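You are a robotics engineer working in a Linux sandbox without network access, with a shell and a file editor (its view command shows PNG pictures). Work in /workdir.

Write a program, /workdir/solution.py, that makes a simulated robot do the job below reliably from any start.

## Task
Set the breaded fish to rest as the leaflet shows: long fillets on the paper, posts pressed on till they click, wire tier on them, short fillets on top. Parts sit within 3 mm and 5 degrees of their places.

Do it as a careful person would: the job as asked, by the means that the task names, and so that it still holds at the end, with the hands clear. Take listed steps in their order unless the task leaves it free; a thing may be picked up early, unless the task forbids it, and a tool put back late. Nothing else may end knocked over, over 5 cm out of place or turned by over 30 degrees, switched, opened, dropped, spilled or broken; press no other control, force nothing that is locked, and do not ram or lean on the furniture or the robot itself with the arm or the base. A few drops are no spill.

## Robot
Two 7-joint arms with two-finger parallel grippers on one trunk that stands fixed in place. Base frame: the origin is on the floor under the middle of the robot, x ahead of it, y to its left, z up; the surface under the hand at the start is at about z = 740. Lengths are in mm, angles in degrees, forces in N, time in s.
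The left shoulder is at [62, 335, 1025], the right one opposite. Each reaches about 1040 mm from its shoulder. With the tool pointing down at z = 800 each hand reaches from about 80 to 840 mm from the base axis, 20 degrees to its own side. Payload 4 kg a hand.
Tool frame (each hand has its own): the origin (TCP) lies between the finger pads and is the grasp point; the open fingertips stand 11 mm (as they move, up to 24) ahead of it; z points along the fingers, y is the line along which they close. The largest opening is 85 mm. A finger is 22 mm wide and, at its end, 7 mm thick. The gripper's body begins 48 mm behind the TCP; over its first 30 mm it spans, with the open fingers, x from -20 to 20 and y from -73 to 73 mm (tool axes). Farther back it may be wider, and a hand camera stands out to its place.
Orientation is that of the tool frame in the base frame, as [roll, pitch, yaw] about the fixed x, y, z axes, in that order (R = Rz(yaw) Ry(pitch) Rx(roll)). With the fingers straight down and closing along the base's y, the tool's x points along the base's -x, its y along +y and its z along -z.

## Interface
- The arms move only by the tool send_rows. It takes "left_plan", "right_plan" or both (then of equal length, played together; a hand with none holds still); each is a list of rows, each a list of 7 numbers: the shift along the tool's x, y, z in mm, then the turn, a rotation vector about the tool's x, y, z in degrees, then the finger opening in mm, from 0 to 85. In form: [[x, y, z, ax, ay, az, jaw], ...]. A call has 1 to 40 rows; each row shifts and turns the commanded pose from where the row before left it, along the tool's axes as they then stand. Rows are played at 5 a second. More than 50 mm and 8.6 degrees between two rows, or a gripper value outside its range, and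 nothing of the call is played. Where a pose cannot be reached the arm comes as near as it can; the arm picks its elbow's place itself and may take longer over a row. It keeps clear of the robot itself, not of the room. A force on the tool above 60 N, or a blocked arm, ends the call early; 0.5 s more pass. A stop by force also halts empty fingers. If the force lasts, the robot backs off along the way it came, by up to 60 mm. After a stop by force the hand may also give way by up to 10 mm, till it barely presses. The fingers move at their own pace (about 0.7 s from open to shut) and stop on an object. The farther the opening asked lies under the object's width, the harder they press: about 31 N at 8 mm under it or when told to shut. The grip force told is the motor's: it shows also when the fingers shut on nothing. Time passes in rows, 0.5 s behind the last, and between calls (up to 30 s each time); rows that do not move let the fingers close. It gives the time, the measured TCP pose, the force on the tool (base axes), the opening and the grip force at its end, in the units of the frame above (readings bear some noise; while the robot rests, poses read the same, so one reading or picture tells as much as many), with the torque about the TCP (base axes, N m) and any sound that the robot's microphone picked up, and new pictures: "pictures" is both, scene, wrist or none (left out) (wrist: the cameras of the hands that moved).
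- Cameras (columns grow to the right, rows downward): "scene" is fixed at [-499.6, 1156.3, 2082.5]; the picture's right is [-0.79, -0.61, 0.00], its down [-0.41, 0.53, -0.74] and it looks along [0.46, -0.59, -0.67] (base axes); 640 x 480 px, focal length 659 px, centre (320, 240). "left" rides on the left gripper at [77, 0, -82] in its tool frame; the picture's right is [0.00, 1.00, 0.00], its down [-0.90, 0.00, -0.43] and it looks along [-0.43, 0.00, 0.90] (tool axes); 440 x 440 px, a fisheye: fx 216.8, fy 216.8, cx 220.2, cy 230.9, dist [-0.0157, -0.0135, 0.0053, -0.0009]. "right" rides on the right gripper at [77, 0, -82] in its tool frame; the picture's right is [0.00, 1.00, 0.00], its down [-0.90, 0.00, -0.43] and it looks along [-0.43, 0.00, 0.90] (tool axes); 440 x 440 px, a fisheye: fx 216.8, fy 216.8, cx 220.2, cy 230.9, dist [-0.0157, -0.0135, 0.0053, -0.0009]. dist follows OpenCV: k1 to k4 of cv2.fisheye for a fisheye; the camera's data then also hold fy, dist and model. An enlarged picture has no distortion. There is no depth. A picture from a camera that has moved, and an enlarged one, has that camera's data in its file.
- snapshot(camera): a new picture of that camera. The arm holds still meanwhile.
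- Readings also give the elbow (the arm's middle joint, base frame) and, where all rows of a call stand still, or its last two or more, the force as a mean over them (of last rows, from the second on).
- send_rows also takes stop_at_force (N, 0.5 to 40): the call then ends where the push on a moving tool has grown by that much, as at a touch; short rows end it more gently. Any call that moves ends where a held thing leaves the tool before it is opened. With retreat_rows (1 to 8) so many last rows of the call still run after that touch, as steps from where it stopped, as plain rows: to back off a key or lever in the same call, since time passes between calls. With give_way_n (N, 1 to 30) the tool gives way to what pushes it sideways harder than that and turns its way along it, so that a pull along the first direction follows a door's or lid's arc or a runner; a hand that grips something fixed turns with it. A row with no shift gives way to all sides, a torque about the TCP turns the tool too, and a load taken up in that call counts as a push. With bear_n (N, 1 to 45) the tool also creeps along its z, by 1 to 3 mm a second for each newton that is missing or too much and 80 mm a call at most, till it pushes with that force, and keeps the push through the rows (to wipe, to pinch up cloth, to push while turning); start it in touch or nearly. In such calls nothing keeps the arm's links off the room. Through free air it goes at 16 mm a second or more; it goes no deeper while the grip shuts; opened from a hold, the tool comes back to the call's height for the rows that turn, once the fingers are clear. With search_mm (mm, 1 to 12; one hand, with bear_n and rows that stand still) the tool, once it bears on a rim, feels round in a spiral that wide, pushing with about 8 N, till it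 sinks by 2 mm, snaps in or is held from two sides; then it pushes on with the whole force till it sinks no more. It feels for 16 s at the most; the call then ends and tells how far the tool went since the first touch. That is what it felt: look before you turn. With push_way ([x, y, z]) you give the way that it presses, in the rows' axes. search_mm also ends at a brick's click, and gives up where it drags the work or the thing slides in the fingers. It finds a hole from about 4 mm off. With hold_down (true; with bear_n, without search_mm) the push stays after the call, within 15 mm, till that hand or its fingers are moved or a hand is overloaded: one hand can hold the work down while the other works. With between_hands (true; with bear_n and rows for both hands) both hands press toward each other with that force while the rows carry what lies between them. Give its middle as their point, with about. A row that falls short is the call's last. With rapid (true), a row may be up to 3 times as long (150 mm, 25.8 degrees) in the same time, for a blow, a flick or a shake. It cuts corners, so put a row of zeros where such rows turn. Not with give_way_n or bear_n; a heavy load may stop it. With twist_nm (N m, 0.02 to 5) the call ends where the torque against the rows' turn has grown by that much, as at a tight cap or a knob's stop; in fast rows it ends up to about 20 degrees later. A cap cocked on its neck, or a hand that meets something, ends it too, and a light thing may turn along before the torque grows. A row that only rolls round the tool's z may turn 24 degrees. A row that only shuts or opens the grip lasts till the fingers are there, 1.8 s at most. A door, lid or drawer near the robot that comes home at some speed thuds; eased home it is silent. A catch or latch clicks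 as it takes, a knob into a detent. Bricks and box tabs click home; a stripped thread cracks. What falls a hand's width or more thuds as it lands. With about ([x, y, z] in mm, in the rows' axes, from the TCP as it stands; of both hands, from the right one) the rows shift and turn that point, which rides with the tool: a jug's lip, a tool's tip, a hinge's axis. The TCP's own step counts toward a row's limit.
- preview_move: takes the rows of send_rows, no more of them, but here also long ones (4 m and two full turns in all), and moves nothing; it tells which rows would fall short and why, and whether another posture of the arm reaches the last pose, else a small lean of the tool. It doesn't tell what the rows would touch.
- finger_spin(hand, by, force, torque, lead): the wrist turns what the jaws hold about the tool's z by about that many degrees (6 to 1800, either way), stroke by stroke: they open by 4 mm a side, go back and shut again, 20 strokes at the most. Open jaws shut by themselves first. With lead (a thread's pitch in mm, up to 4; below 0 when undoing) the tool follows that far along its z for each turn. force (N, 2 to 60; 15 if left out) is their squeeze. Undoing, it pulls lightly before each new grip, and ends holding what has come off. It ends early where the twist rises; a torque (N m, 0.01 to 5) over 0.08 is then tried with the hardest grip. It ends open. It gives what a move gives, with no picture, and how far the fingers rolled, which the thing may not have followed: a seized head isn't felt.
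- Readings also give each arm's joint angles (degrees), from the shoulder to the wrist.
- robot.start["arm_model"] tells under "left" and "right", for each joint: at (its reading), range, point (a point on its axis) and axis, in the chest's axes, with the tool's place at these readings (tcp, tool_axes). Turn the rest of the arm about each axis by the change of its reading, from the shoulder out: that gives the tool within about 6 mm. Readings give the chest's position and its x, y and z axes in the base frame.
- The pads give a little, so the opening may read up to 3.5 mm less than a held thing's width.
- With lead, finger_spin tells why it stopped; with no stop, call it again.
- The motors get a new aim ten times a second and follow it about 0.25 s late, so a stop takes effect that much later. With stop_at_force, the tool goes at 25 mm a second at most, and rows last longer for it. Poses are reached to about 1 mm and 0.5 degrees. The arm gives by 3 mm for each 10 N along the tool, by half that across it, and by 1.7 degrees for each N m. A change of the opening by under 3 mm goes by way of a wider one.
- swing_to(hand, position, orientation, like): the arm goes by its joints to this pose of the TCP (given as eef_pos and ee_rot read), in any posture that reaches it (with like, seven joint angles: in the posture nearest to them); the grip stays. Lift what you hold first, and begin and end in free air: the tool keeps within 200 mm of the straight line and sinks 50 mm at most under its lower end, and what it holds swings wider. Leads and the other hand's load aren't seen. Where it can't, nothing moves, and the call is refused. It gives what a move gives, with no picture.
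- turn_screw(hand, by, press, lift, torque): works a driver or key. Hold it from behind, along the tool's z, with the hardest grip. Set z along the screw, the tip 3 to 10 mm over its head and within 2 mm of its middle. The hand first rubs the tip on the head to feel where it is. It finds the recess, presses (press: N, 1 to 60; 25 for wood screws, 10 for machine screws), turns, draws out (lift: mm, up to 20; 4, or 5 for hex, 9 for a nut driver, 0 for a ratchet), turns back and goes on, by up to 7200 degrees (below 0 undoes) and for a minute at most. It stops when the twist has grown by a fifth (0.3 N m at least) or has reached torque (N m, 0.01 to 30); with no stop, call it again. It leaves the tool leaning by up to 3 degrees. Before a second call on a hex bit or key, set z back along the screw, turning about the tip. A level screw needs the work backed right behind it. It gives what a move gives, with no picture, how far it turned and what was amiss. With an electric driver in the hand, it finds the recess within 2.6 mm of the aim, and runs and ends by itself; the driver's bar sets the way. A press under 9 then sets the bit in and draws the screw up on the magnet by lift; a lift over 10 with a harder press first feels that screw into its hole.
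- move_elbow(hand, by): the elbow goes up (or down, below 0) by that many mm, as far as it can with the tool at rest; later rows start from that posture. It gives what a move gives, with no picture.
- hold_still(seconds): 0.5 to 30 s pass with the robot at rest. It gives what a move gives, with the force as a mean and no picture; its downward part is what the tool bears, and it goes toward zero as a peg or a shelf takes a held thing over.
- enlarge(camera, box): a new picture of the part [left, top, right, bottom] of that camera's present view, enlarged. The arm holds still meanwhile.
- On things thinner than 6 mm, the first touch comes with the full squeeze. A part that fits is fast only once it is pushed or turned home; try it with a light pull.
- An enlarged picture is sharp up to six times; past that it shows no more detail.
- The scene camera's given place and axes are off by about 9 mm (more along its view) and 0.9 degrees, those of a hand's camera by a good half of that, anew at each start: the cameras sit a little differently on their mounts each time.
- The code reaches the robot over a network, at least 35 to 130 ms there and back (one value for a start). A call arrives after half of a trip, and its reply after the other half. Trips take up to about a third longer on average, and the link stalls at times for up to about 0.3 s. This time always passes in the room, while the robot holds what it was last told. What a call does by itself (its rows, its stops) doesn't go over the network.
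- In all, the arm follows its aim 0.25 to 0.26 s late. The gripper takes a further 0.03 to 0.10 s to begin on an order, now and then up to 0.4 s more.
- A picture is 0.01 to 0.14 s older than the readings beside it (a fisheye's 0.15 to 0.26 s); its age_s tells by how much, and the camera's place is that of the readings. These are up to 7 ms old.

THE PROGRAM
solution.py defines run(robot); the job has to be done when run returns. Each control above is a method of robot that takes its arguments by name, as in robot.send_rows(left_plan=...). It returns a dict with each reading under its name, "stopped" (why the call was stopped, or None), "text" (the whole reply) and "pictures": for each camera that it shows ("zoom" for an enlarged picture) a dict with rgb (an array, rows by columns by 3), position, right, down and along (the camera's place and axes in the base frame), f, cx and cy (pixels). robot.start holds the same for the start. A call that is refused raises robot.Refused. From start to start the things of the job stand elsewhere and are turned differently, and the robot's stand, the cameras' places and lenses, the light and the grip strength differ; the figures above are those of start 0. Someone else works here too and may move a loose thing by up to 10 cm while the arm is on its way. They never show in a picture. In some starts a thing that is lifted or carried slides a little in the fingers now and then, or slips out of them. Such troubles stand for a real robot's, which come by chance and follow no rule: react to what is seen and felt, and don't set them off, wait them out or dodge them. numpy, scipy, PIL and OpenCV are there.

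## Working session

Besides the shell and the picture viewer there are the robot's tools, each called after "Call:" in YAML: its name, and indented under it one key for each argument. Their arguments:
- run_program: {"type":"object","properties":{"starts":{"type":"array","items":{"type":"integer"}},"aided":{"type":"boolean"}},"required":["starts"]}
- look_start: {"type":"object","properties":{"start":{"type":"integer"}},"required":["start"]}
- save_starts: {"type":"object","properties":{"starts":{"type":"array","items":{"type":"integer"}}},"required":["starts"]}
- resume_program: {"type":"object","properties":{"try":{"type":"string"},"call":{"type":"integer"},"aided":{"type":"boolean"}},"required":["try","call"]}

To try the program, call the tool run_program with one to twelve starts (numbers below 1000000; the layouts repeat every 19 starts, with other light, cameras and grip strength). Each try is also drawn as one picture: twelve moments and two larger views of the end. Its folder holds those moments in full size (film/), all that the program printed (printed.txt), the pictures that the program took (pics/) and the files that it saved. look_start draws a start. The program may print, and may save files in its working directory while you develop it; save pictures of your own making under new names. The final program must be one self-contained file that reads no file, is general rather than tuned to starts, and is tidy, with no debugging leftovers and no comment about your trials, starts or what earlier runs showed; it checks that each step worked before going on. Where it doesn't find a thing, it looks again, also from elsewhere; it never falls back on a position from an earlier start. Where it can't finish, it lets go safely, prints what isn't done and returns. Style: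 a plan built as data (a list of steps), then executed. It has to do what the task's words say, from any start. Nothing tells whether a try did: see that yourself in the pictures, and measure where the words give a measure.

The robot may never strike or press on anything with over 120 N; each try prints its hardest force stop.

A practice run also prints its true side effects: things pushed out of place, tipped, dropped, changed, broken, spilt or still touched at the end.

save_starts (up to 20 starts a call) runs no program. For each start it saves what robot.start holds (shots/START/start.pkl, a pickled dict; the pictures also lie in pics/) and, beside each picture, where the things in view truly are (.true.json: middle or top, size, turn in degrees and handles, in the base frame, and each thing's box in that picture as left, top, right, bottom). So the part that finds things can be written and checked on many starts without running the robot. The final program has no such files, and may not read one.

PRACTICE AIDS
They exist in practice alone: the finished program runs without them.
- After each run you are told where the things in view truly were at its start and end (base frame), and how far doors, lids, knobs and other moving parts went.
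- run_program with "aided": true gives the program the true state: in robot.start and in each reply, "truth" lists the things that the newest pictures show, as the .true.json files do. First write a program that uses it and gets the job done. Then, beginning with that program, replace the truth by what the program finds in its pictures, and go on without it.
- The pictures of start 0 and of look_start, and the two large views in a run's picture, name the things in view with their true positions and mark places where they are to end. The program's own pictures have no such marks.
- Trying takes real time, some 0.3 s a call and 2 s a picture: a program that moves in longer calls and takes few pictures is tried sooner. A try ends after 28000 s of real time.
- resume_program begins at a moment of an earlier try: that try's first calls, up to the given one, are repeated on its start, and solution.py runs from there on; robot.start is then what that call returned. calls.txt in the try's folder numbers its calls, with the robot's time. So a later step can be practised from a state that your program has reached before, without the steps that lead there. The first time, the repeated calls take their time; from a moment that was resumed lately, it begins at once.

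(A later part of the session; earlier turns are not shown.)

View /workdir/my/c.png

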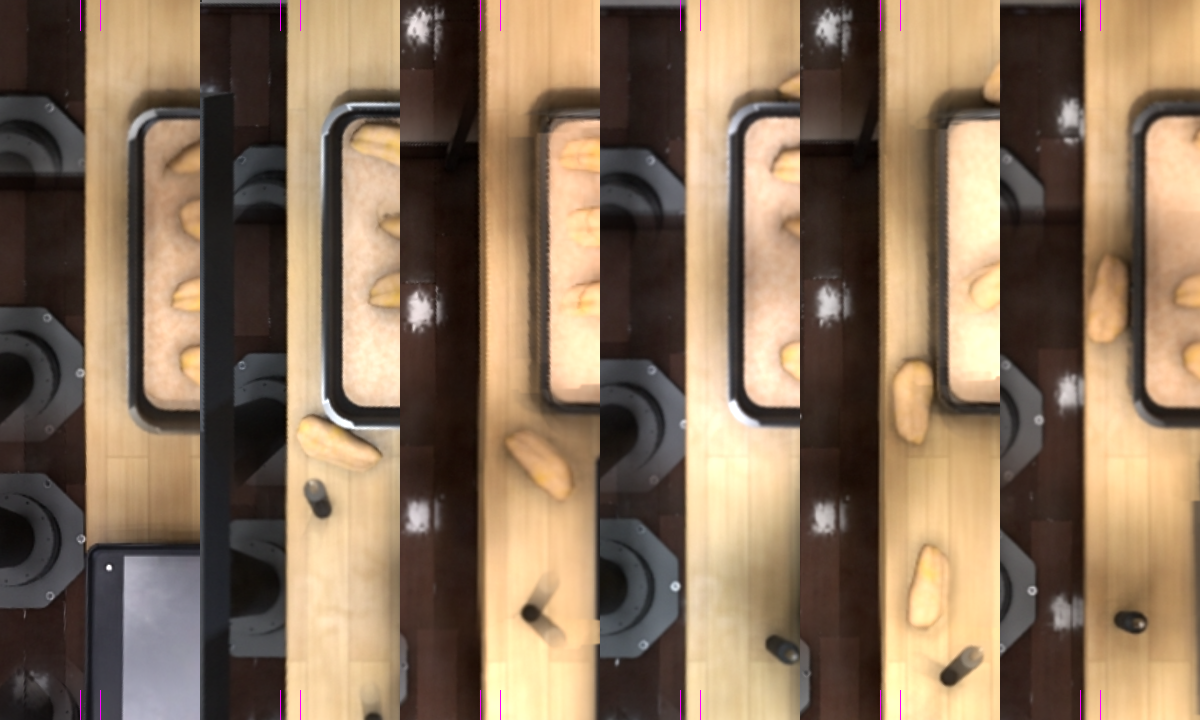

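```bash
cd /workdir/dev; wc -l a_core.py b_arm.py c_view.py d_fit.py e_shapes.py f_scene.py g_plan.py h_job.py devtail.py; cat a_core.py b_arm.py
```

```text
  139 a_core.py
  230 b_arm.py
   57 c_view.py
  185 d_fit.py
  100 e_shapes.py
  238 f_scene.py
  153 g_plan.py
  500 h_job.py
   65 devtail.py
 1667 total
"""Set breaded fish to rest on a two-tier stand, as the leaflet shows.

Lengths are in mm, angles in degrees, forces in N. A pose is a 4x4 matrix in the
base frame. Every thing has its own frame with the origin in the middle of its foot.
"""
import itertools
from contextlib import suppress
from dataclasses import dataclass, replace
from functools import cache, cached_property

import cv2
import numpy as np
from scipy.fft import fft2, ifft2, next_fast_len
from scipy.ndimage import gaussian_filter1d
from scipy.optimize import least_squares
from scipy.spatial import cKDTree
from scipy.spatial.transform import Rotation


class Trouble(Exception):
    """An attempt did not work; the step may be tried again."""


# ---------------------------------------------------------------- geometry

UP = np.array([0.0, 0.0, 1.0])


def shift(x=0.0, y=0.0, z=0.0):
    pose = np.eye(4)
    pose[:3, 3] = x, y, z
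    return pose


def turn(x=0.0, y=0.0, z=0.0):
    pose = np.eye(4)
    pose[:3, :3] = Rotation.from_rotvec([x, y, z], degrees=True).as_matrix()
    return pose


def flat(x, y, z, yaw):
    return shift(x, y, z) @ turn(z=yaw)


def pointing(yaw=0.0, lean=0.0):
    """Fingers down; a positive lean tips the wrist over the way that raises the camera."""
    return turn(z=yaw) @ turn(y=180.0 + lean)


def inverse(pose):
    return np.linalg.inv(pose)


def apply(pose, points):
    return np.asarray(points, float) @ pose[:3, :3].T + pose[:3, 3]


def raised(pose, height):
    return shift(z=height) @ pose


def unit(vector):
    return vector / (np.linalg.norm(vector, axis=-1, keepdims=True) + 1e-12)


def wrap(angle):
    return (angle + 180.0) % 360.0 - 180.0


def rotvec(pose):
    return Rotation.from_matrix(pose[:3, :3]).as_rotvec(degrees=True)


def yaw_of(pose):
    """The turn about the vertical, read from the y axis."""
    return np.degrees(np.arctan2(-pose[0, 1], pose[1, 1]))


def tilt_of(pose):
    return np.degrees(np.arccos(np.clip(pose[2, 2], -1.0, 1.0)))


def apart(a, b):
    """The level distance between two poses."""
    return float(np.linalg.norm(a[:2, 3] - b[:2, 3]))


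def mismatch(a, b):
    """The distance and the angle between two poses."""
    return np.linalg.norm(a[:3, 3] - b[:3, 3]), np.linalg.norm(rotvec(inverse(a) @ b))


def towards(pose, a, b, share):
    """The pose shifted and turned by a share of what leads from pose a to pose b."""
    moved = turn(*(share * rotvec(b @ inverse(a)))) @ pose
    moved[:3, 3] = pose[:3, 3] + share * (b - a)[:3, 3]
    return moved


def lattice(xs, ys, z=0.0):
    x, y = np.meshgrid(xs, ys)
    return np.stack([x, y, np.full(x.shape, float(z))], -1)


def fingertip(jaw):
    """How far the fingertips stand ahead of the TCP at this opening."""
    return 11.0 + 0.94 * (np.sqrt(57.15 ** 2 - (jaw / 2.0 - 4.9) ** 2) - 43.0)


def hand_boxes(jaw):
    """The hand as boxes (low corner, high corner) in the tool frame, folded at y = 0."""
    tip, pad = fingertip(jaw), jaw / 2.0
    return np.array([
        [[-11, pad, tip - 43], [11, pad + 7, tip]],
        [[-9, pad, tip - 43], [9, pad + 14, tip - 6]],
        [[-19, pad - 3, -60], [19, min(pad + 42, 73), tip - 43]],
        [[-20, -9, -110], [20, 73, -48]],
        [[-55, -9, -320], [45, 47, -62]],
        [[40, -9, -180], [90, 47, -138]],
        [[62, -9, -120], [106, 17, -74]]], float)


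def skin(box, pitch):
    """Points all over the faces of a box."""
    sides = [np.linspace(a, b, int((b - a) / pitch) + 2) for a, b in box.T]
    points = np.stack(np.meshgrid(*sides), -1).reshape(-1, 3)
    return points[((points == box[0]) | (points == box[1])).any(1)]


@cache
def hand_cloud(jaw):
    """Points all over the hand, with the room between its fingers and a margin round its body."""
    boxes, margins, pitches = hand_boxes(jaw), (0, 0, 2, 6, 6, 8, 8), (3, 3, 5, 7, 12, 12, 8)
    boxes[0, 0, 1] = 0.0
    half = np.concatenate([skin(box + [[-margin], [margin]], pitch)
                           for box, margin, pitch in zip(boxes, margins, pitches)])
    return np.concatenate([half, half * [1, -1, 1]])


# ---------------------------------------------------------------- the arms

OPEN = 85.0
PARKS = {"left": (310.0, 590.0, 940.0), "right": (385.0, -470.0, 940.0)}  # clear of the pan, the upper arm not upright


class Arm:
    """One arm with its hand and camera."""

    def __init__(self, robot, side, readings):
        self.robot, self.side, self.readings = robot, side, readings
        self.outward = 1.0 if side == "left" else -1.0
        self.park = shift(*PARKS[side]) @ pointing(180.0)
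        self.aim = self.pose
        self.jaw = min(self.width, OPEN)
        model = robot.start["arm_model"][side]
        joints = np.array(model["point"]) @ readings["chest axes"] + readings["chest position"]
        self.chain = list(zip(joints, np.array(model["axis"]) @ readings["chest axes"], model["at"]))
        self.shoulder = joints[1]
        self.upper = np.linalg.norm(joints[3] - joints[1])
        self.fore = np.linalg.norm(joints[5] - joints[3])
        self.hand = np.linalg.norm(np.subtract(model["tcp"], model["point"][5]))
        self.roll_sign = np.sign(np.dot(model["axis"][6], self.pose[:3, 2]))
        hinge = np.array(model["axis"][5]) * np.sign(model["at"][5])
        self.roll_zero = model["at"][6] - self._roll(hinge, self.pose)
        picture = robot.start["pictures"][side]
        axes = np.stack([picture["right"], picture["down"], picture["along"]], 1)
        camera = shift(*picture["position"]) @ turn(*Rotation.from_matrix(axes).as_rotvec(degrees=True))
        self.eye = inverse(self.pose) @ camera  # the camera's pose in the tool frame

    @property
    def pose(self):
        pose = shift(*self.readings[self.side + "_eef_pos"])
        angles = self.readings[self.side + "_ee_rot"]
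        pose[:3, :3] = Rotation.from_euler("xyz", angles, degrees=True).as_matrix()
        return pose

    @property
    def width(self):
        return float(self.readings[self.side + "_grip_width"])

    @property
    def weight(self):
        return -self.readings[self.side + "_ft_force"][2]

    @property
    def joints(self):
        return self.readings[self.side + "_joint angles"]

    def _roll(self, hinge, pose):
        return self.roll_sign * np.degrees(np.arctan2(hinge @ pose[:3, 0], hinge @ pose[:3, 1]))

    def links(self, pose):
        """With the elbow up: where the shoulder, the elbow, the wrist and the TCP are."""
        wrist = pose[:3, 3] - self.hand * pose[:3, 2]
        ahead, length = unit(wrist - self.shoulder), np.linalg.norm(wrist - self.shoulder)
        cos = np.clip((self.upper ** 2 + length ** 2 - self.fore ** 2) / (2 * self.upper * length), -1, 1)
        elbow = self.shoulder + self.upper * (ahead * cos + unit(UP - ahead * ahead[2]) * np.sqrt(1 - cos ** 2))
        return np.array([self.shoulder, elbow, wrist, pose[:3, 3]])

    def swings(self, poses):
        """How far the elbow will be from its upper place before each row, as the joints move no more than they must."""
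        angles, swings = np.array(self.joints), []
        for last, pose in zip([self.aim] + poses, poses):
            frame, points, axes = np.eye(4), [], []
            for (point, axis, zero), angle in zip(self.chain, angles):
                points.append(apply(frame, point))
                axes.append(frame[:3, :3] @ axis)
                frame = frame @ shift(*point) @ turn(*((angle - zero) * axis)) @ shift(*-point)
            rates = np.hstack([np.radians(np.cross(axes, last[:3, 3] - points)), axes])
            angles += np.append((pose - last)[:3, 3], rotvec(pose @ inverse(last))) @ np.linalg.pinv(rates, 1e-3)
            swings.append(np.linalg.norm(points[3] - self.links(last)[1]))
        return np.array(swings)

    def gap(self, pose, other, other_pose):
        """How near the middle lines of the two arms come."""
        lines = [np.linspace(links[:-1], links[1:], 8).reshape(-1, 3)
                 for links in (self.links(pose), other.links(other_pose))]
        return np.linalg.norm(lines[0][:, None] - lines[1], axis=2).min()

    def posture(self, pose):
        """With the elbow up: the room left in the joints (0 at the edge of use), and joint 7."""
        shoulder, elbow, wrist, _ = self.links(pose)
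        span, forearm = wrist - shoulder, unit(wrist - elbow)
        length, across = np.linalg.norm(span), unit(np.cross(UP, span))
        hinge = unit(np.cross(forearm, pose[:3, 2]))
        bend = np.degrees(np.arccos(np.clip(forearm @ pose[:3, 2], -1, 1)))
        roll = wrap(self.roll_zero + self._roll(hinge, pose))
        room = min((self.upper + self.fore - 14 - length) / 2, (length - 265) / 2,
                   (np.hypot(*span[:2]) - 150) / 2, 112 - bend, bend - 10,
                   60 * (hinge @ across + 0.3), 162 - abs(roll))
        return room, roll

    def room(self, *poses):
        return min(self.posture(pose)[0] for pose in poses)

    def sweep(self, start, goal, roll):
        """The turn about the vertical from start, with joint 7 at roll, that keeps joint 7 in range."""
        short = wrap(yaw_of(goal) - yaw_of(start))
        by_joint = -self.roll_sign * (self.posture(goal)[1] - roll)
        return short + 360.0 * round((by_joint - short) / 360.0)

    @staticmethod
    def between(start, goal, sweep, share, load=None):
        """A pose on the way. A load (its pose in the tool frame) goes straight and keeps its tilt."""
        if load is None:
            ends = [rotvec(p @ inverse(pointing(yaw_of(p)))) for p in (start, goal)]
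            pose = turn(*(ends[0] + share * (ends[1] - ends[0]))) @ pointing(yaw_of(start) + share * sweep)
            point = np.zeros(3)
        else:
            rest = rotvec(inverse(start) @ turn(z=-sweep) @ goal)
            pose = turn(z=share * sweep) @ start @ turn(*(share * rest))
            point = load[:3, 3]
        pose[:3, 3] = (1 - share) * apply(start, point) + share * apply(goal, point) - pose[:3, :3] @ point
        return pose

    def way(self, start, goal, load):
        """Poses along the way from start to goal, to check it by."""
        sweep = self.sweep(start, goal, self.posture(start)[1])
        count = 3 + int(max(abs(sweep) / 15.0, apart(start, goal) / 40.0))
        return [self.between(start, goal, sweep, share, load) for share in np.linspace(0, 1, count)]

    def leg(self, start, goal, sweep, pace, load=None):
        """The poses of the rows from start to goal, easing in and out."""
        reach = 0.0 if load is None else np.linalg.norm(load[:2, 3]) * np.radians(abs(sweep))
        angle = abs(sweep) + np.linalg.norm(rotvec(inverse(start) @ turn(z=-sweep) @ goal))
        lean = np.degrees(np.arccos(np.clip(-min(start[2, 2], goal[2, 2], key=abs), -1, 1)))
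        need = max((mismatch(start, goal)[0] + reach) / pace, angle * (1 + lean / 90) / min(7.5, pace / 4))
        count = int(np.ceil(need)) + (2 if need > 1 else 0) or 1
        steps = np.minimum(np.minimum(np.arange(1, count + 1), np.arange(count, 0, -1)), 2)
        return [self.between(start, goal, sweep, s, load) for s in np.cumsum(steps) / steps.sum()]

    def call(self, control, **arguments):
        reply = getattr(self.robot, control)(**arguments)
        self.readings.update({key: value for key, value in reply.items() if key != "pictures"})
        return reply

    def play(self, poses, **options):
        """Send the poses as rows. Returns the last reply."""
        for first in range(0, len(poses), 40):
            rows = []
            for pose in poses[first:first + 40]:
                step = inverse(self.aim) @ pose
                rows.append([*map(float, step[:3, 3]), *map(float, rotvec(step)), float(self.jaw)])
                self.aim = pose
            reply = self.call("send_rows", **{self.side + "_plan": rows}, **options)
            if reply["stopped"] or "bear_n" in options:
                self.aim = self.pose
                break
        return reply

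    def glide(self, poses):
        """Play the poses, pausing to raise the elbow wherever it begins to swing wide."""
        while poses:
            swings = self.swings(poses)
            count = int(np.argmax(swings > max(70.0, swings[0] + 15.0))) or len(poses)
            reason, poses = self.play(poses[:count])["stopped"], poses[count:]
            if reason:
                raise Trouble(f"the {self.side} arm was stopped: {reason}")
            if poses:
                self.call("move_elbow", hand=self.side, by=300.0)

    def move(self, *goals, pace=45.0, load=None):
        """Go through free air by way of these poses and come to rest."""
        roll = self.joints[6]
        poses, start = [], self.aim
        for goal in goals:
            poses += self.leg(start, goal, self.sweep(start, goal, roll), pace, load)
            start, roll = goal, self.posture(goal)[1]
        for _ in range(3):
            self.glide(poses + [start] * 2)
            distance, angle = mismatch(self.pose, start)
            if distance < 4.0 and angle < 2.0:
                self.aim = towards(self.aim, self.aim, self.pose, 0.5)
                return
            self.aim = self.pose
            poses = self.leg(self.aim, start, wrap(yaw_of(start) - yaw_of(self.aim)), 20.0, load)
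        raise Trouble(f"the {self.side} arm fell short of its goal")

    def straighten(self):
        """In free air, bring the elbow up and the shoulder to the middle of its range."""
        pose = self.pose
        if abs(self.joints[2]) > 30.0:
            self.call("move_elbow", hand=self.side, by=300.0)
        if abs(self.joints[2]) > 60.0:
            _, elbow, wrist, _ = self.links(pose) - self.shoulder
            like = [-np.degrees(np.arctan2(wrist[1], wrist[0])), np.degrees(np.arccos(unit(elbow)[2])), 0.0,
                    self.joints[3], 0.0, 70.0, self.posture(pose)[1]]
            with suppress(self.robot.Refused):
                self.call("swing_to", hand=self.side, like=[float(angle) for angle in like],
                          position=self.readings[self.side + "_eef_pos"],
                          orientation=self.readings[self.side + "_ee_rot"])
        if mismatch(self.pose, pose)[0] > 0.0:
            self.aim = self.pose

    def ease(self, goal, heights):
        """Come down through heights over a pose, each time taking out the error that the arm rests with."""
        for height in heights:
            step = towards(self.aim, self.pose, goal, 0.5)
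            step[:3, 3] = self.aim[:3, 3] + (raised(goal, height) - self.pose)[:3, 3] * [0.65, 0.65, 1.0]
            count = int(mismatch(self.aim, step)[0] / 8.0) + 1
            poses = [towards(self.aim, self.aim, step, (i + 1) / count) for i in range(count)]
            if self.play(poses + [step] * 2)["stopped"]:
                raise Trouble(f"the {self.side} hand was stopped on its way down")

    def lower(self, depth, force):
        """Go slowly straight down, or up where the depth is negative, till the push has grown by the force."""
        count = int(abs(depth) / 4.0) + 1
        return self.play([raised(self.aim, -depth * (i + 1) / count) for i in range(count)], stop_at_force=force)

    def bear(self, force, shifts, **options):
        """Press straight down while the tool goes through these shifts."""
        down = [float(v) for v in -self.aim[2, :3]]
        poses = [shift(*step) @ self.aim for step in shifts]
        return self.play(poses, bear_n=force, push_way=down, **options)

    def grip(self, jaw):
        self.jaw = float(np.clip(jaw, 0.0, OPEN))
        self.play([self.aim])

    def snapshot(self):
        return View(self.call("snapshot", camera=self.side)["pictures"][self.side], self)

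    def looking(self, point, yaw, lean, distance):
        """The pose at which the camera looks straight at a point; yaw counts from the shoulder's bearing."""
        pose = pointing(np.degrees(np.arctan2(*(point - self.shoulder)[1::-1])) + yaw, lean)
        camera = pose @ self.eye
        return shift(*(point - distance * camera[:3, 2] - camera[:3, 3])) @ pose
```

```bash
cd /workdir/dev; cat g_plan.py
```

```text
# ---------------------------------------------------------------- choosing how to grip

@dataclass
class Move:
    """One way to take a thing to a spot on the pan."""
    arm: Arm
    grip: np.ndarray  # the tool's pose in the thing's frame
    jaw: float        # the opening with which the fingers come down
    spot: np.ndarray  # where it goes, in the frame of the pan
    cost: float
    final: bool = True


LET_GO = {LONG: 46.0, SHORT: 46.0, POST: 40.0, TIER: 34.0}
TURNS = [turn(z=yaw) for yaw in range(0, 360, 15)]


@cache
def fillet_grips(kind):
    """The grips across a fillet: cost, the tool's pose and the opening, the best first."""
    options = []
    for yaw, lean, along, jaw in itertools.product((90, -90), (0, 14, -14, 26, -26), (0, 1, -1, 2, -2), (58, 52, 47)):
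        tool, tip = pointing(yaw, lean), fingertip(kind.width)
        height = 2.3 - apply(tool, block(11, 0, tip))[:, 2].min()
        middle = along * kind.boxes[-1, 1, 1] / 6.0 - 2.0
        grip = shift(0.0, middle - (tip - 7.0) * tool[1, 2], height) @ tool
        options.append((abs(lean) / 6 + 1.2 * along ** 2 + (58 - jaw) / 5, grip, float(jaw)))
    return sorted(options, key=lambda option: option[0])


class Planner:
    """Works out how one thing can be moved among the others as they stand."""

    def __init__(self, scene, arms, thing):
        self.scene, self.arms, self.thing = scene, arms, thing
        self.pan, self.ceiling = scene.one(PAN).pose, scene.ceiling
        self.tight, self.wide = scene.relief(thing, 0.8), scene.relief(thing, 4.0)

    def hover(self, pose, grip):
        """The tool's pose when the thing has been lifted over everything."""
        return raised(pose @ grip, max(self.ceiling - pose[2, 3], 55.0))

    def usable(self, arm, pose, grip, jaw, relief=None):
        """Whether the hand can come straight down to this grip on the thing at this pose."""
        tool = pose @ grip
        return (all(apart(tool, other.park) > 280.0 for other in self.arms if other is not arm)
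                and all(sum(mismatch(tool, snag)) > 6.0 for snag in self.scene.snags)
                and (relief or self.tight).admits(tool, jaw) and arm.room(tool, self.hover(pose, grip)) > 0.0)

    def crowding(self, pose):
        return self.wide.hits(apply(raised(pose, 1.0), self.thing.kind.cloud))

    def best(self, place):
        """The next move of the thing toward a place, or None."""
        goal = self.scene.spot(self.thing.kind, place)
        return {POST: self.post_move, TIER: self.tier_move}.get(self.thing.kind, self.fillet_route)(goal)

    def fillet_move(self, pose, spot):
        target, let_go = self.pan @ spot, LET_GO[self.thing.kind]
        if self.crowding(target):
            return None
        for cost, grip, jaw in fillet_grips(self.thing.kind):
            if self.tight.admits(pose @ grip, jaw) and self.tight.admits(target @ grip, let_go):
                arms = [arm for arm in self.arms
                        if self.usable(arm, pose, grip, jaw) and self.usable(arm, target, grip, let_go)]
                if arms:
                    return Move(arms[0], grip, jaw, spot, cost + (not self.wide.admits(pose @ grip, jaw)))
        return None

    def fillet_route(self, goal):
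        """Straight to the goal, or else to a free place from which the fillet can be passed on."""
        move = self.fillet_move(self.thing.pose, goal)
        for number, yaw in itertools.product((3, 2, 1, 0), (0.0, 180.0)):
            stop = self.scene.spot(self.thing.kind, number) @ turn(z=yaw)
            if not move and self.fillet_move(self.pan @ stop, goal):
                move = self.fillet_move(self.thing.pose, stop)
                move = move and replace(move, cost=move.cost + 20.0, final=False)
        return move

    def aside(self):
        """A move to a free place in the tray, or None."""
        tray = inverse(self.pan) @ self.scene.one(TRAY).pose
        for x, y, yaw in itertools.product((-80, -15, 50, 100), (80, 0, -80), (0, 180)):
            spot = tray @ flat(x, y, LINER, yaw)
            move = self.fillet_move(self.thing.pose, spot)
            if move and self.wide.admits(self.pan @ spot @ move.grip, 60.0):
                return replace(move, final=False)
        return None

    def drag(self):
        """How to slide a hemmed-in fillet to where the fingers fit round it, or None."""
        pose, grips = self.thing.pose, [grip for _, grip, _ in fillet_grips(self.thing.kind)[:2]]
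        now, on_table = self.crowding(pose), pose[2, 3] < TABLE + 3.0
        for distance in (25.0, 45.0, 70.0, 100.0, 140.0):
            options = []
            for rotation in TURNS:
                step = distance * (turn(z=yaw_of(pose)) @ rotation)[:3, 1]
                end = shift(*step) @ pose
                if any(self.wide.admits(end @ grip, 60.0) for grip in grips) and not (on_table and step[0] < -8.0):
                    way = [self.crowding(shift(*(share * step)) @ pose) for share in np.arange(1, 9) / 8]
                    if max(way) <= 1.2 * now:
                        options.append((sum(way), end))
            options.sort(key=lambda option: option[0])
            for lean, (_, end), arm, yaw in itertools.product((0, 20, -20), options, self.arms, (90, -90, 0, 180)):
                grip = shift(0.0, -4.0, 20.0) @ pointing(yaw, lean) @ shift(z=-fingertip(0.0))
                if self.usable(arm, pose, grip, 0.0) and self.usable(arm, end, grip, 0.0):
                    return Move(arm, grip, 0.0, inverse(self.pan) @ end, 40.0 + distance, False)
        return None

    def post_move(self, stud):
        """A post may be turned about its own axis; a fallen one is gripped askew and so stood up."""
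        pose = self.thing.pose
        floor = self.scene.support(*pose[:2, 3]) + 0.8
        if self.thing.fallen:
            skyward = np.degrees(np.arctan2(pose[2, 1], pose[2, 0]))
            turns, leans = (turn(z=skyward), turn(z=skyward + 180.0)), (35.0, 45.0, -25.0, 55.0, -35.0, 65.0)
            ways = itertools.product((30.0, 22.0, 40.0), (13.0, 18.0, 22.0), (36.0, 28.0), [self.tight])
        else:
            turns, leans = TURNS, (0.0, 12.0, 22.0, -12.0, 32.0)
            ways = (37.0, 11.0, 48.0, self.wide), (37.0, 11.0, 34.0, self.tight), (45.0, 11.0, 30.0, self.tight)
        for lean, (height, back, jaw, relief), arm in itertools.product(leans, ways, self.arms):
            tool = pointing(0.0, lean)
            hold = shift(*(height * UP - back * tool[:3, 2])) @ tool
            grips = [rotation @ hold for rotation in turns]
            grips = [grip for grip in grips if self.usable(arm, pose, grip, jaw, relief)
                     and apply(pose @ grip, block(11, 0, fingertip(POST.width)))[:, 2].min() > floor]
            ends = [stud @ rotation @ hold for rotation in TURNS * bool(grips)
                    if self.usable(arm, self.pan @ stud @ rotation, hold, LET_GO[POST], self.wide)]
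            if ends:
                first = np.array([arm.posture(pose @ grip) for grip in grips])[:, None]
                last = np.array([arm.posture(self.pan @ end) for end in ends])[None]
                effort = (np.abs(first[..., 1] - arm.joints[6]) + np.abs(last[..., 1] - first[..., 1])) / 20.0
                effort -= np.minimum(first[..., 0], 15.0) + np.minimum(last[..., 0], 15.0)
                grip, end = np.unravel_index(effort.argmin(), effort.shape)
                cost = abs(lean) / 6 + apart(pose, self.pan @ stud) / 100 - tilt_of(pose)
                return Move(arm, grips[grip], jaw, ends[end] @ inverse(grips[grip]), cost)
        return None

    def tier_move(self, seat):
        """The tier is held by either handle and may go on either way round."""
        pose, options = self.thing.pose, []
        for arm, x, yaw, lean, way in itertools.product(self.arms, (-140, 140), (90, -90), (0, 15, -15, 28, -28), (0, 180)):
            tool, spot = pointing(yaw, lean), seat @ turn(z=way)
            grip = shift(*(np.array([x, 0.0, 36.0]) - 11.0 * tool[:3, 2])) @ tool
            if all(self.usable(arm, at, grip, 40.0, self.wide) for at in (pose, self.pan @ spot)):
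                start, end = (raised(self.hover(at, grip), 25.0) for at in (pose, self.pan @ spot))
                swing = abs(arm.sweep(start, end, arm.posture(start)[1]))
                room = arm.room(*arm.way(start, end, inverse(grip)))
                far_side = max(-arm.outward * (end[1, 3] - self.pan[1, 3]), 0.0)
                options.append(Move(arm, grip, 40.0, spot, swing / 20 + abs(lean) / 3 - min(room, 10.0) + far_side / 10))
        return min(options, key=lambda move: move.cost, default=None)
```

```bash
cd /workdir/dev; cat h_job.py
```

```text
# ---------------------------------------------------------------- doing the job

# Where the hands look from: x, y, z, yaw and lean. The second round is for what the first one missed.
ROUNDS = (
    [(400, -465, 960, 20, 0), (580, -465, 1000, 180, 15), (580, -220, 1000, 180, 15), (400, -220, 960, -20, 0),
     (400, 570, 960, -5, 0), (580, 560, 1000, 180, 15), (580, 300, 1000, 180, 15), (580, 40, 1000, 180, 15),
     (400, 40, 960, 0, 0), (410, 350, 960, 43, 0)],
    [(x, y, 910, 90, 15) for y in (-410, -250, -90, 70, 230, 390, 550) for x in (350, 510, 670)],
)
OVERLOOK = shift(400.0, -260.0, 1060.0) @ pointing(60.0)  # where the right hand ends, while the left one is parked
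NEAR = 50.0  # the height of the last look before the fingers go down
DROOP = 3.0  # by about this angle the tier sags when it hangs by one handle


class Lost(Trouble):
    """A thing is not where it should be; the table has to be looked over again."""


@dataclass
class Held:
    arm: Arm
    thing: Thing      # its pose is where it was taken from
    load: np.ndarray  # its pose in the tool frame


class Job:
    """The steps of the job. Each returns whether its aim is now met, and may be called again."""

    def __init__(self, robot):
        readings = dict(robot.start)
        self.arms = [Arm(robot, side, readings) for side in ("right", "left")]
        self.scene, self.views, self.held = Scene(), [], None
        self.lost = False  # whether the table has to be looked over again

    # -- moving

    def holds(self, arm):
        return self.held if self.held and self.held.arm is arm else None

    def other(self, arm):
        return self.arms[arm is self.arms[0]]

    def surroundings(self, arm):
        """The scene that an arm has to keep clear of, with what the other arm holds."""
        held = self.holds(self.other(arm))
        return Scene(self.scene.things + ([Thing(held.thing.kind, held.arm.pose @ held.load)] if held else []))

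    def travel(self, arm, goal):
        """Take the hand, and what it holds, over all things and round the leaflet to a pose."""
        held = self.holds(arm)
        cloud, load = hand_cloud(round(max(arm.jaw, arm.width))), held and held.load
        if held:
            cloud = np.concatenate([cloud, apply(load, held.thing.kind.cloud)])
        pace = 30.0 if held else 45.0
        if apart(arm.aim, goal) < 15.0 and mismatch(arm.aim, goal)[1] < 12.0:
            return arm.move(goal, pace=pace, load=load)
        scene, other = self.surroundings(arm), self.other(arm)
        relief, ceiling = scene.relief(spare=5.0), scene.ceiling + (20.0 if held and held.thing.kind is TIER else 0.0)
        ends = [raised(pose, max(ceiling - apply(pose, cloud)[:, 2].min(), 0.0)) for pose in (arm.aim, goal)]
        routes = []
        for share in (0.0, 0.25, 0.5, 0.8):
            vias = [shift(*(share * ([440.0, 150.0 * arm.outward] - end[:2, 3])), 30.0 * share) @ end for end in ends]
            route = [ends[0], *vias, ends[1]] if share else ends
            way = [pose for start, end in zip(route, route[1:]) for pose in arm.way(start, end, load)[1:-1]]
            if not any(relief.hits(apply(pose, cloud)) for pose in way):
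                gap = min(arm.gap(pose, other, other.aim) for pose in way)
                routes.append((min(arm.room(*way), gap - 170.0, 0.0) - share, route))
                if routes[-1][0] >= -share:
                    break
        if not routes:
            raise Trouble(f"no free way for the {arm.side} hand")
        stops = [arm.aim, *max(routes, key=lambda route: route[0])[1], goal]
        arm.move(*(b for a, b in zip(stops, stops[1:]) if sum(mismatch(a, b)) > 0.01 or b is goal), pace=pace, load=load)

    def go(self, arm, goal):
        """Travel once the other arm, if it is idle, is out of the way."""
        other = self.other(arm)
        if not self.holds(other) and apart(other.aim, other.park) > 20.0:
            self.park(other)
        self.travel(arm, goal)

    def park(self, arm):
        self.travel(arm, arm.park)
        arm.straighten()

    def free(self, arm, poses):
        """Those of the poses at which the hand can stand in free air."""
        scene, other = self.surroundings(arm), self.other(arm)
        relief, lowest = scene.relief(spare=12.0), scene.ceiling + (55.0 if self.holds(arm) else 15.0)
        waiting = other.aim if self.holds(other) else other.park
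        return [pose for pose in poses if pose[2, 3] > lowest and arm.room(pose) > 2.0
                and arm.gap(pose, other, waiting) > 240.0 and relief.admits(pose, OPEN)]

    def look(self, arm, pose):
        if not self.holds(arm):
            arm.jaw = OPEN
        self.go(arm, pose)
        return arm.snapshot()

    # -- looking

    def look_round(self, stations):
        views = []
        for x, y, z, yaw, lean in stations:
            arm = self.arms[y > 0]
            views += [self.look(arm, pose) for pose in self.free(arm, [shift(x, y, z) @ pointing(yaw, lean)])]
        return views

    def get_ready(self):
        for arm in self.arms:
            arm.jaw = OPEN
            arm.straighten()
            self.park(arm)
        return True

    def find_fixtures(self):
        """Find the pan, the tray and the leaflet."""
        self.views = self.look_round(ROUNDS[0])
        for kind in (PAN, TRAY, LEAFLET):
            if not self.scene.find_large(kind, self.views):
                raise Trouble(f"the {kind.name} was not found")
        return True

    def views_round(self, arm, point, count):
        """Views of a point in ways that differ as much as may be."""
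        aims = point, point + 80.0 * unit((arm.shoulder - point) * [1, 1, 0])
        looks = itertools.product(aims, range(0, 360, 30), (-12, 5, 22, 40), (210, 260, 320))
        poses = self.free(arm, [arm.looking(*look) for look in looks])
        if len(poses) < count:
            raise Trouble("there is no place to look from")
        cameras = np.array(poses) @ arm.eye
        marks = np.hstack([cameras[:, :3, 0], cameras[:, :3, 3] / [250.0, 250.0, 80.0]])
        chosen = [cameras[:, 2, 2].argmin()]
        while len(chosen) < count:
            chosen.append(np.linalg.norm(marks[:, None] - marks[chosen], axis=2).min(1).argmax())
        return [self.look(arm, poses[index]) for index in sorted(chosen, key=lambda i: arm.posture(poses[i])[1])]

    def calibrate_camera(self, number):
        arm, pan = self.arms[number], self.scene.one(PAN)
        views = self.views_round(arm, apply(pan.pose, PAPER * UP), 8)
        earlier = [view for view in self.views if view.arm is arm and apart(view.camera, pan.pose) < 350.0]
        if not calibrate(arm, earlier + views, pan):
            self.views = []
            self.scene.find_large(PAN, views[-2:], around(pan.pose, 330.0))
            raise Trouble("the views of the pan do not agree")
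        return True

    def find_parts(self):
        """Find every part that is not yet on the stand, looking again from nearer for what is missing."""
        scene, views, self.views = self.scene, self.views, []
        for number, stations in enumerate(ROUNDS):
            views = views if views and not number else views + self.look_round(stations)
            scene.take_stock(views, 0.05 * number)
            if not scene.missing:
                self.lost = False
                return True
        raise Lost("not found: " + ", ".join(kind.name for kind in scene.missing))

    def side_views(self, arm, point, distances=(280, 340)):
        """Two views of a point from directions well apart."""
        looks = itertools.product(range(0, 360, 30), (-15, 10, 35, 55), distances)
        poses = self.free(arm, [arm.looking(point, *look) for look in looks])
        if len(poses) < 2:
            raise Trouble("there is no place to look from")
        sights = np.array([(pose @ arm.eye)[:3, 2] for pose in poses])
        rolls = np.array([arm.posture(pose)[1] for pose in poses])
        effort = 3.0 * np.abs(sights @ sights.T - 0.7) + sights[:, 2] + sights[:, None, 2]
        effort += (np.abs(rolls - arm.joints[6])[:, None] + np.abs(rolls - rolls[:, None])) / 900.0
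        return [self.look(arm, poses[index]) for index in np.unravel_index(effort.argmin(), effort.shape)]

    def watch(self, thing, arm):
        """Bring a thing's pose up to date, from where the hand is or else from higher up. Returns the views."""
        views = [arm.snapshot()]
        if not self.scene.confirm(thing, views):
            views = self.side_views(arm, thing.pose[:3, 3])
            if not self.scene.follow(thing, views):
                raise self.give_up(thing)
        return views

    def give_up(self, thing):
        self.scene.things.remove(thing)
        self.scene.doubted.append(thing)
        return Lost(f"a {thing.kind.name} is not where it was")

    def check_stand(self, arm, views):
        """See by the pan, or by the tier once that is on, that the stand has not moved; else measure it anew."""
        scene = self.scene
        mark = scene.one(TIER, 0) or scene.one(PAN)
        known = mark.pose
        pose, quality = scene.refit(mark, views, 4.0)
        if quality > mark.kind.sure and stray(mark.kind, pose, known) < 2.5:
            pose = towards(known, known, pose, 0.15)
        elif scene.follow(mark, self.side_views(arm, known[:3, 3])):
            scene.confirm(mark, self.views_round(arm, mark.pose[:3, 3], 4))
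            pose, mark.pose = mark.pose, known
        else:
            raise Trouble(f"the {mark.kind.name} is not to be seen")
        if mark.kind is TIER and stray(TIER, pose, known) < 5.0:
            mark.pose = pose
        else:
            scene.move_stand(pose @ inverse(known))

    # -- taking and setting down

    def choose(self, kind, place):
        """The part for a place and its next move."""
        scene = self.scene
        things = [thing for thing in scene.all(kind) if thing.place == place]
        things = things or [thing for thing in scene.all(kind) if thing.place is None]
        if not things:
            raise Lost(f"no {kind.name} is in sight")
        planners = [Planner(scene, self.arms, thing) for thing in things]
        options = [(planner.best(place), planner.thing) for planner in planners]
        if kind in FILLETS and not any(move for move, _ in options):
            options = [(planner.drag(), planner.thing) for planner in planners]
        options = [option for option in options if option[0]]
        if not options:
            raise Lost(f"the hands cannot get at a {kind.name}")
        return min(options, key=lambda each: each[0].cost - 30.0 * scene.one(PAN).covers(each[1].pose[:3, 3], 175, 120))

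    def approach(self, thing, move):
        """Bring the hand over its grip, looking on the way. False if the move no longer suits what is seen."""
        scene, arm, planned = self.scene, move.arm, thing.pose
        views = self.side_views(arm, planned[:3, 3], (200, 250)) if thing.fallen else []
        for height in (max(scene.ceiling - planned[2, 3], NEAR) + 20.0, NEAR):
            arm.jaw = move.jaw
            self.go(arm, raised(thing.pose @ move.grip, height))
            views += self.watch(thing, arm)
            distance, angle = mismatch(planned, thing.pose)
            if distance > 8.0 or angle > 10.0 or not scene.relief(thing, 0.0).admits(thing.pose @ move.grip, move.jaw):
                return False
        if thing.kind not in FILLETS:
            pose, quality = scene.refit(thing, views, 4.0)
            thing.pose = pose if quality > thing.kind.sure - 0.1 else thing.pose
        if apart(arm.aim, thing.pose @ move.grip) > 5.0:
            arm.jaw = move.jaw
            self.go(arm, raised(thing.pose @ move.grip, NEAR))
        arm.ease(thing.pose @ move.grip, (40.0, 32.0))
        return True

    def take(self, thing, move):
        """Grip the thing and lift it. False if the move has to be planned anew."""
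        arm, kind = move.arm, thing.kind
        if not self.approach(thing, move):
            return False
        tool = thing.pose @ move.grip
        if arm.lower(arm.pose[2, 3] - tool[2, 3], 5.0)["stopped"]:
            if arm.pose[2, 3] > tool[2, 3] + 3.0:
                self.scene.snags.append(tool)
                raise Lost("the fingers came down on something")
            arm.move(raised(arm.aim, 3.5))
        arm.grip(max(kind.width - 16.0, 0.0))
        if abs(arm.width - kind.width) > 6.0:
            raise Lost(f"the fingers did not close on a {kind.name}")
        self.scene.things.remove(thing)
        self.held = Held(arm, thing, inverse(arm.pose) @ thing.pose)
        if kind is POST:
            self.held.load[1, 3] = 0.0
        arm.move(raised(arm.aim, 25.0), pace=10.0)
        if arm.weight > (7.0 if kind is TIER else 3.0):
            self.scene.snags.append(tool)
            raise Lost(f"something else came up with a {kind.name}")
        return True

    def see_load(self, views, reach=8.0):
        """Measure how the thing lies in the fingers."""
        arm, kind, load = self.held.arm, self.held.thing.kind, self.held.load
        if arm.width < kind.width - 7.0:
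            raise Lost(f"a {kind.name} slipped out of the fingers")
        if kind is POST:
            tool, quality = fit([replace(FOOT, points=apply(load, FOOT.points))], arm.pose, views, (0, 1), 6.0)
            pose = tool @ load
        else:
            pose, quality = self.scene.refit(Thing(kind, arm.pose @ load), views, reach)
        if quality > kind.sure:
            self.held.load = inverse(arm.pose) @ pose

    def carry(self, spot, height):
        """Bring the load to a height over a spot on the pan."""
        self.go(self.held.arm, raised(self.over(spot), height))

    def over(self, spot):
        """The tool's pose that puts the load on a spot on the pan."""
        return self.scene.one(PAN).pose @ spot @ inverse(self.held.load)

    def show(self, spot):
        """Hold the load high over a spot, and measure both it and the pan."""
        self.carry(spot, max(self.scene.ceiling - TABLE - spot[2, 3], NEAR))
        views = [self.held.arm.snapshot()]
        self.see_load(views)
        self.check_stand(self.held.arm, views)

    def let_go(self, place):
        """Open the fingers, lift the hand and note where the thing was left."""
        arm, thing = self.held.arm, self.held.thing
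        thing.pose, thing.place, self.held = arm.pose @ self.held.load, place, None
        self.scene.things.append(thing)
        arm.grip(LET_GO[thing.kind])
        arm.move(raised(arm.aim, NEAR), pace=15.0)
        return thing

    # -- fillets

    def drag(self, fillet, move):
        """Slide a fillet along with a fingertip on its back."""
        arm, step = move.arm, (self.scene.one(PAN).pose @ move.spot - fillet.pose)[:3, 3]
        if self.approach(fillet, move):
            if not arm.lower(40.0, 3.0)["stopped"]:
                raise Lost("the fingers did not find the fillet")
            start, count = arm.pose, int(np.linalg.norm(step) / 4.0) + 1
            arm.bear(4.0, [step * max(i, 0) / count for i in range(-2, count + 1)])
            fillet.pose = shift(*(arm.pose - start)[:2, 3]) @ fillet.pose
            arm.move(raised(arm.aim, 2 * NEAR), pace=20.0)
            arm.grip(OPEN)
            self.watch(fillet, arm)

    def move_fillet(self, fillet, move, place):
        arm = move.arm
        if not self.take(fillet, move):
            return
        self.show(move.spot)
        self.carry(move.spot, 20.0)
        self.see_load([arm.snapshot()])
        arm.ease(self.over(move.spot), (13.0, 8.0, 4.0))
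        if not arm.lower(12.0, 3.0)["stopped"]:
            raise Lost("the fillet did not come to rest where it should")
        self.let_go(place if move.final else None)
        fillet.laid += move.final
        fillet.pose = flat(*fillet.pose[:2, 3], TABLE + move.spot[2, 3], yaw_of(fillet.pose))
        arm.jaw = OPEN
        arm.move(raised(arm.aim, 25.0))
        self.watch(fillet, arm)

    def sits(self, fillet, slack):
        """Whether a fillet is where it belongs, with more to spare the less often it has been laid."""
        if not fillet:
            return False
        distance, angle = mismatch(fillet.pose, self.scene.one(PAN).pose @ self.scene.spot(fillet.kind, fillet.place))
        return distance < min(1.3 + 0.3 * fillet.laid + slack, 2.6) and angle < 3.2

    def lay_fillet(self, kind, place, slack=0.0):
        if not self.sits(self.scene.one(kind, place), slack):
            move, fillet = self.choose(kind, place)
            if move.jaw:
                self.move_fillet(fillet, move, place)
            else:
                self.drag(fillet, move)
        return self.sits(self.scene.one(kind, place), slack)

    def check_fillets(self, kind):
        """Look once more at a whole layer, and lay again what has moved."""
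        pan = self.scene.one(PAN)
        arm = min(self.arms, key=lambda each: apart(each.aim, pan.pose))
        views = self.side_views(arm, apply(pan.pose, self.scene.spot(kind, 0)[2, 3] * UP), (220, 270))
        self.check_stand(arm, views)
        for fillet in self.scene.all(kind):
            if not self.scene.follow(fillet, views):
                raise self.give_up(fillet)
        return all(self.lay_fillet(kind, place, 0.7) for place in range(len(SLOTS)))

    def make_room(self):
        """Take short fillets that the stand would hem in over to the tray."""
        scene = self.scene
        stand = [(POST, number) for number in range(len(STUDS))] + [(TIER, 0)]
        built = Scene(Thing(kind, scene.one(PAN).pose @ scene.spot(kind, place), place) for kind, place in stand)
        built.things += scene.all(PAN, TRAY, LEAFLET, SHORT)
        for fillet in scene.all(SHORT):
            if scene.one(PAN).covers(fillet.pose[:3, 3], 250, 190) and not Planner(built, self.arms, fillet).best(3):
                move = Planner(scene, self.arms, fillet).aside()
                if move and not scene.one(TRAY).covers(fillet.pose[:3, 3], 157, 170):
                    self.move_fillet(fillet, move, None)
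                    return False
        return True

    # -- posts

    def push_home(self, stud):
        """Lower the held post on its stud and press. True once it has clicked, or holds against a light pull."""
        arm, seat = self.held.arm, self.over(stud)
        self.carry(stud, 32.0)
        arm.ease(seat, (26.0, 21.0, 18.0))
        told = arm.lower(24.0, 4.0)["text"]
        if arm.pose[2, 3] > seat[2, 3] + 6.0:
            told += arm.bear(12.0, np.zeros((5, 3)), search_mm=6.0)["text"]
        for force in (18.0, 28.0):
            if "snap" not in told and arm.pose[2, 3] < seat[2, 3] + 6.0:
                told += arm.bear(force, np.zeros((4, 3)))["text"]
        return "snap" in told or bool(arm.lower(-6.0, 2.5)["stopped"])

    def press_post(self, place):
        move, post = self.choose(POST, place)
        if not self.take(post, move):
            return False
        for _ in range(3):
            self.show(shift(*(-0.8 * move.spot[:2, 3])) @ move.spot)
            if self.push_home(move.spot):
                self.let_go(place)
                post.pose = self.scene.one(PAN).pose @ move.spot
                return True
        raise Trouble("a post did not click")

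    # -- the tier

    def seat_tier(self):
        """One hand carries the tier by a handle while the other one watches its far end."""
        move, tier = self.choose(TIER, 0)
        arm, other = move.arm, self.other(move.arm)
        if not self.take(tier, move):
            return False
        near, far = (np.array([side * np.sign(move.grip[0, 3]) * 140.0, 0.0, 36.0]) for side in (1, -1))
        self.held.load = self.held.load @ shift(*near) @ turn(y=DROOP * np.sign(far[0])) @ shift(*-near)
        self.carry(move.spot, NEAR)
        views = self.side_views(other, apply(arm.pose @ self.held.load, far), (220, 280))
        self.see_load(views + [arm.snapshot()], 14.0)
        arm.move(raised(self.over(move.spot), 36.0), pace=10.0)
        self.see_load([other.snapshot(), arm.snapshot()])
        arm.ease(self.over(move.spot), (31.0, 27.0, 24.0))
        arm.lower(30.0, 6.0)
        self.let_go(0)
        seat = self.scene.one(PAN).pose @ move.spot
        tier.pose, quality = self.scene.refit(Thing(TIER, seat), [other.snapshot(), arm.snapshot()], 12.0)
        if quality < TIER.sure:
            raise self.give_up(tier)
        distance, angle = mismatch(tier.pose, seat)
        if distance > 3.5 or angle > 1.5:
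            return False
        tier.pose = flat(*tier.pose[:2, 3], seat[2, 3], yaw_of(tier.pose))
        return True

    # -- ending and recovering

    def hands_clear(self):
        self.go(self.arms[0], OVERLOOK)
        return True

    def recover(self):
        """Put back what is held, open the fingers and lift the hands."""
        held = self.held
        if held and held.arm.width > held.thing.kind.width - 7.0:
            origin = held.thing.pose
            with suppress(Trouble, held.arm.robot.Refused):
                self.go(held.arm, raised(origin, 25.0) @ inverse(held.load))
            held.arm.lower(held.arm.pose[2, 3] - TABLE - 15.0, 4.0)
            self.let_go(None)
        self.lost, self.held = self.lost or bool(self.held), None
        for arm in self.arms:
            if arm.pose[2, 3] < self.scene.ceiling + 25.0:
                arm.grip(arm.width + 8.0 * (arm.jaw < arm.width - 3.0))
                arm.move(raised(arm.aim, self.scene.ceiling + 30.0 - arm.pose[2, 3]), pace=20.0)


@dataclass
class Step:
    aim: str
    action: object
    arguments: tuple = ()
    tries: int = 8


PLAN = [
    Step("get the arms ready", Job.get_ready),
    Step("find the pan, the tray and the leaflet", Job.find_fixtures, tries=3),
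    *(Step(f"calibrate camera {number + 1} on the pan", Job.calibrate_camera, (number,), 4) for number in range(2)),
    Step("find the parts", Job.find_parts, tries=2),
    *(Step(f"lay long fillet {place + 1} on the paper", Job.lay_fillet, (LONG, place)) for place in range(4)),
    Step("make room round the pan", Job.make_room),
    *(Step(f"press post {place + 1} on till it clicks", Job.press_post, (place,)) for place in range(4)),
    Step("check the long fillets", Job.check_fillets, (LONG,)),
    Step("set the wire tier on the posts", Job.seat_tier),
    *(Step(f"lay short fillet {place + 1} on the tier", Job.lay_fillet, (SHORT, place)) for place in range(4)),
    Step("check the short fillets", Job.check_fillets, (SHORT,)),
    Step("take the hands away", Job.hands_clear),
]


def carry_out(job, step, refused):
    """Try a step till its aim is met. Returns whether it is."""
    for _ in range(step.tries):
        try:
            if job.lost and step.action is not Job.find_parts:
                job.find_parts()
            if step.action(job, *step.arguments):
                return True
        except (Trouble, refused) as trouble:
            print(f"{step.aim}: {trouble}")
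            job.lost |= isinstance(trouble, Lost)
            with suppress(Trouble, refused):
                job.recover()
    return False


def run(robot):
    job = Job(robot)
    for number, step in enumerate(PLAN):
        if not carry_out(job, step, robot.Refused):
            with suppress(Trouble, robot.Refused):
                job.hands_clear()
            print(f"Not done: {step.aim}, and the {len(PLAN) - number - 1} steps after it.")
            return
    print("The fish is set to rest.")
```

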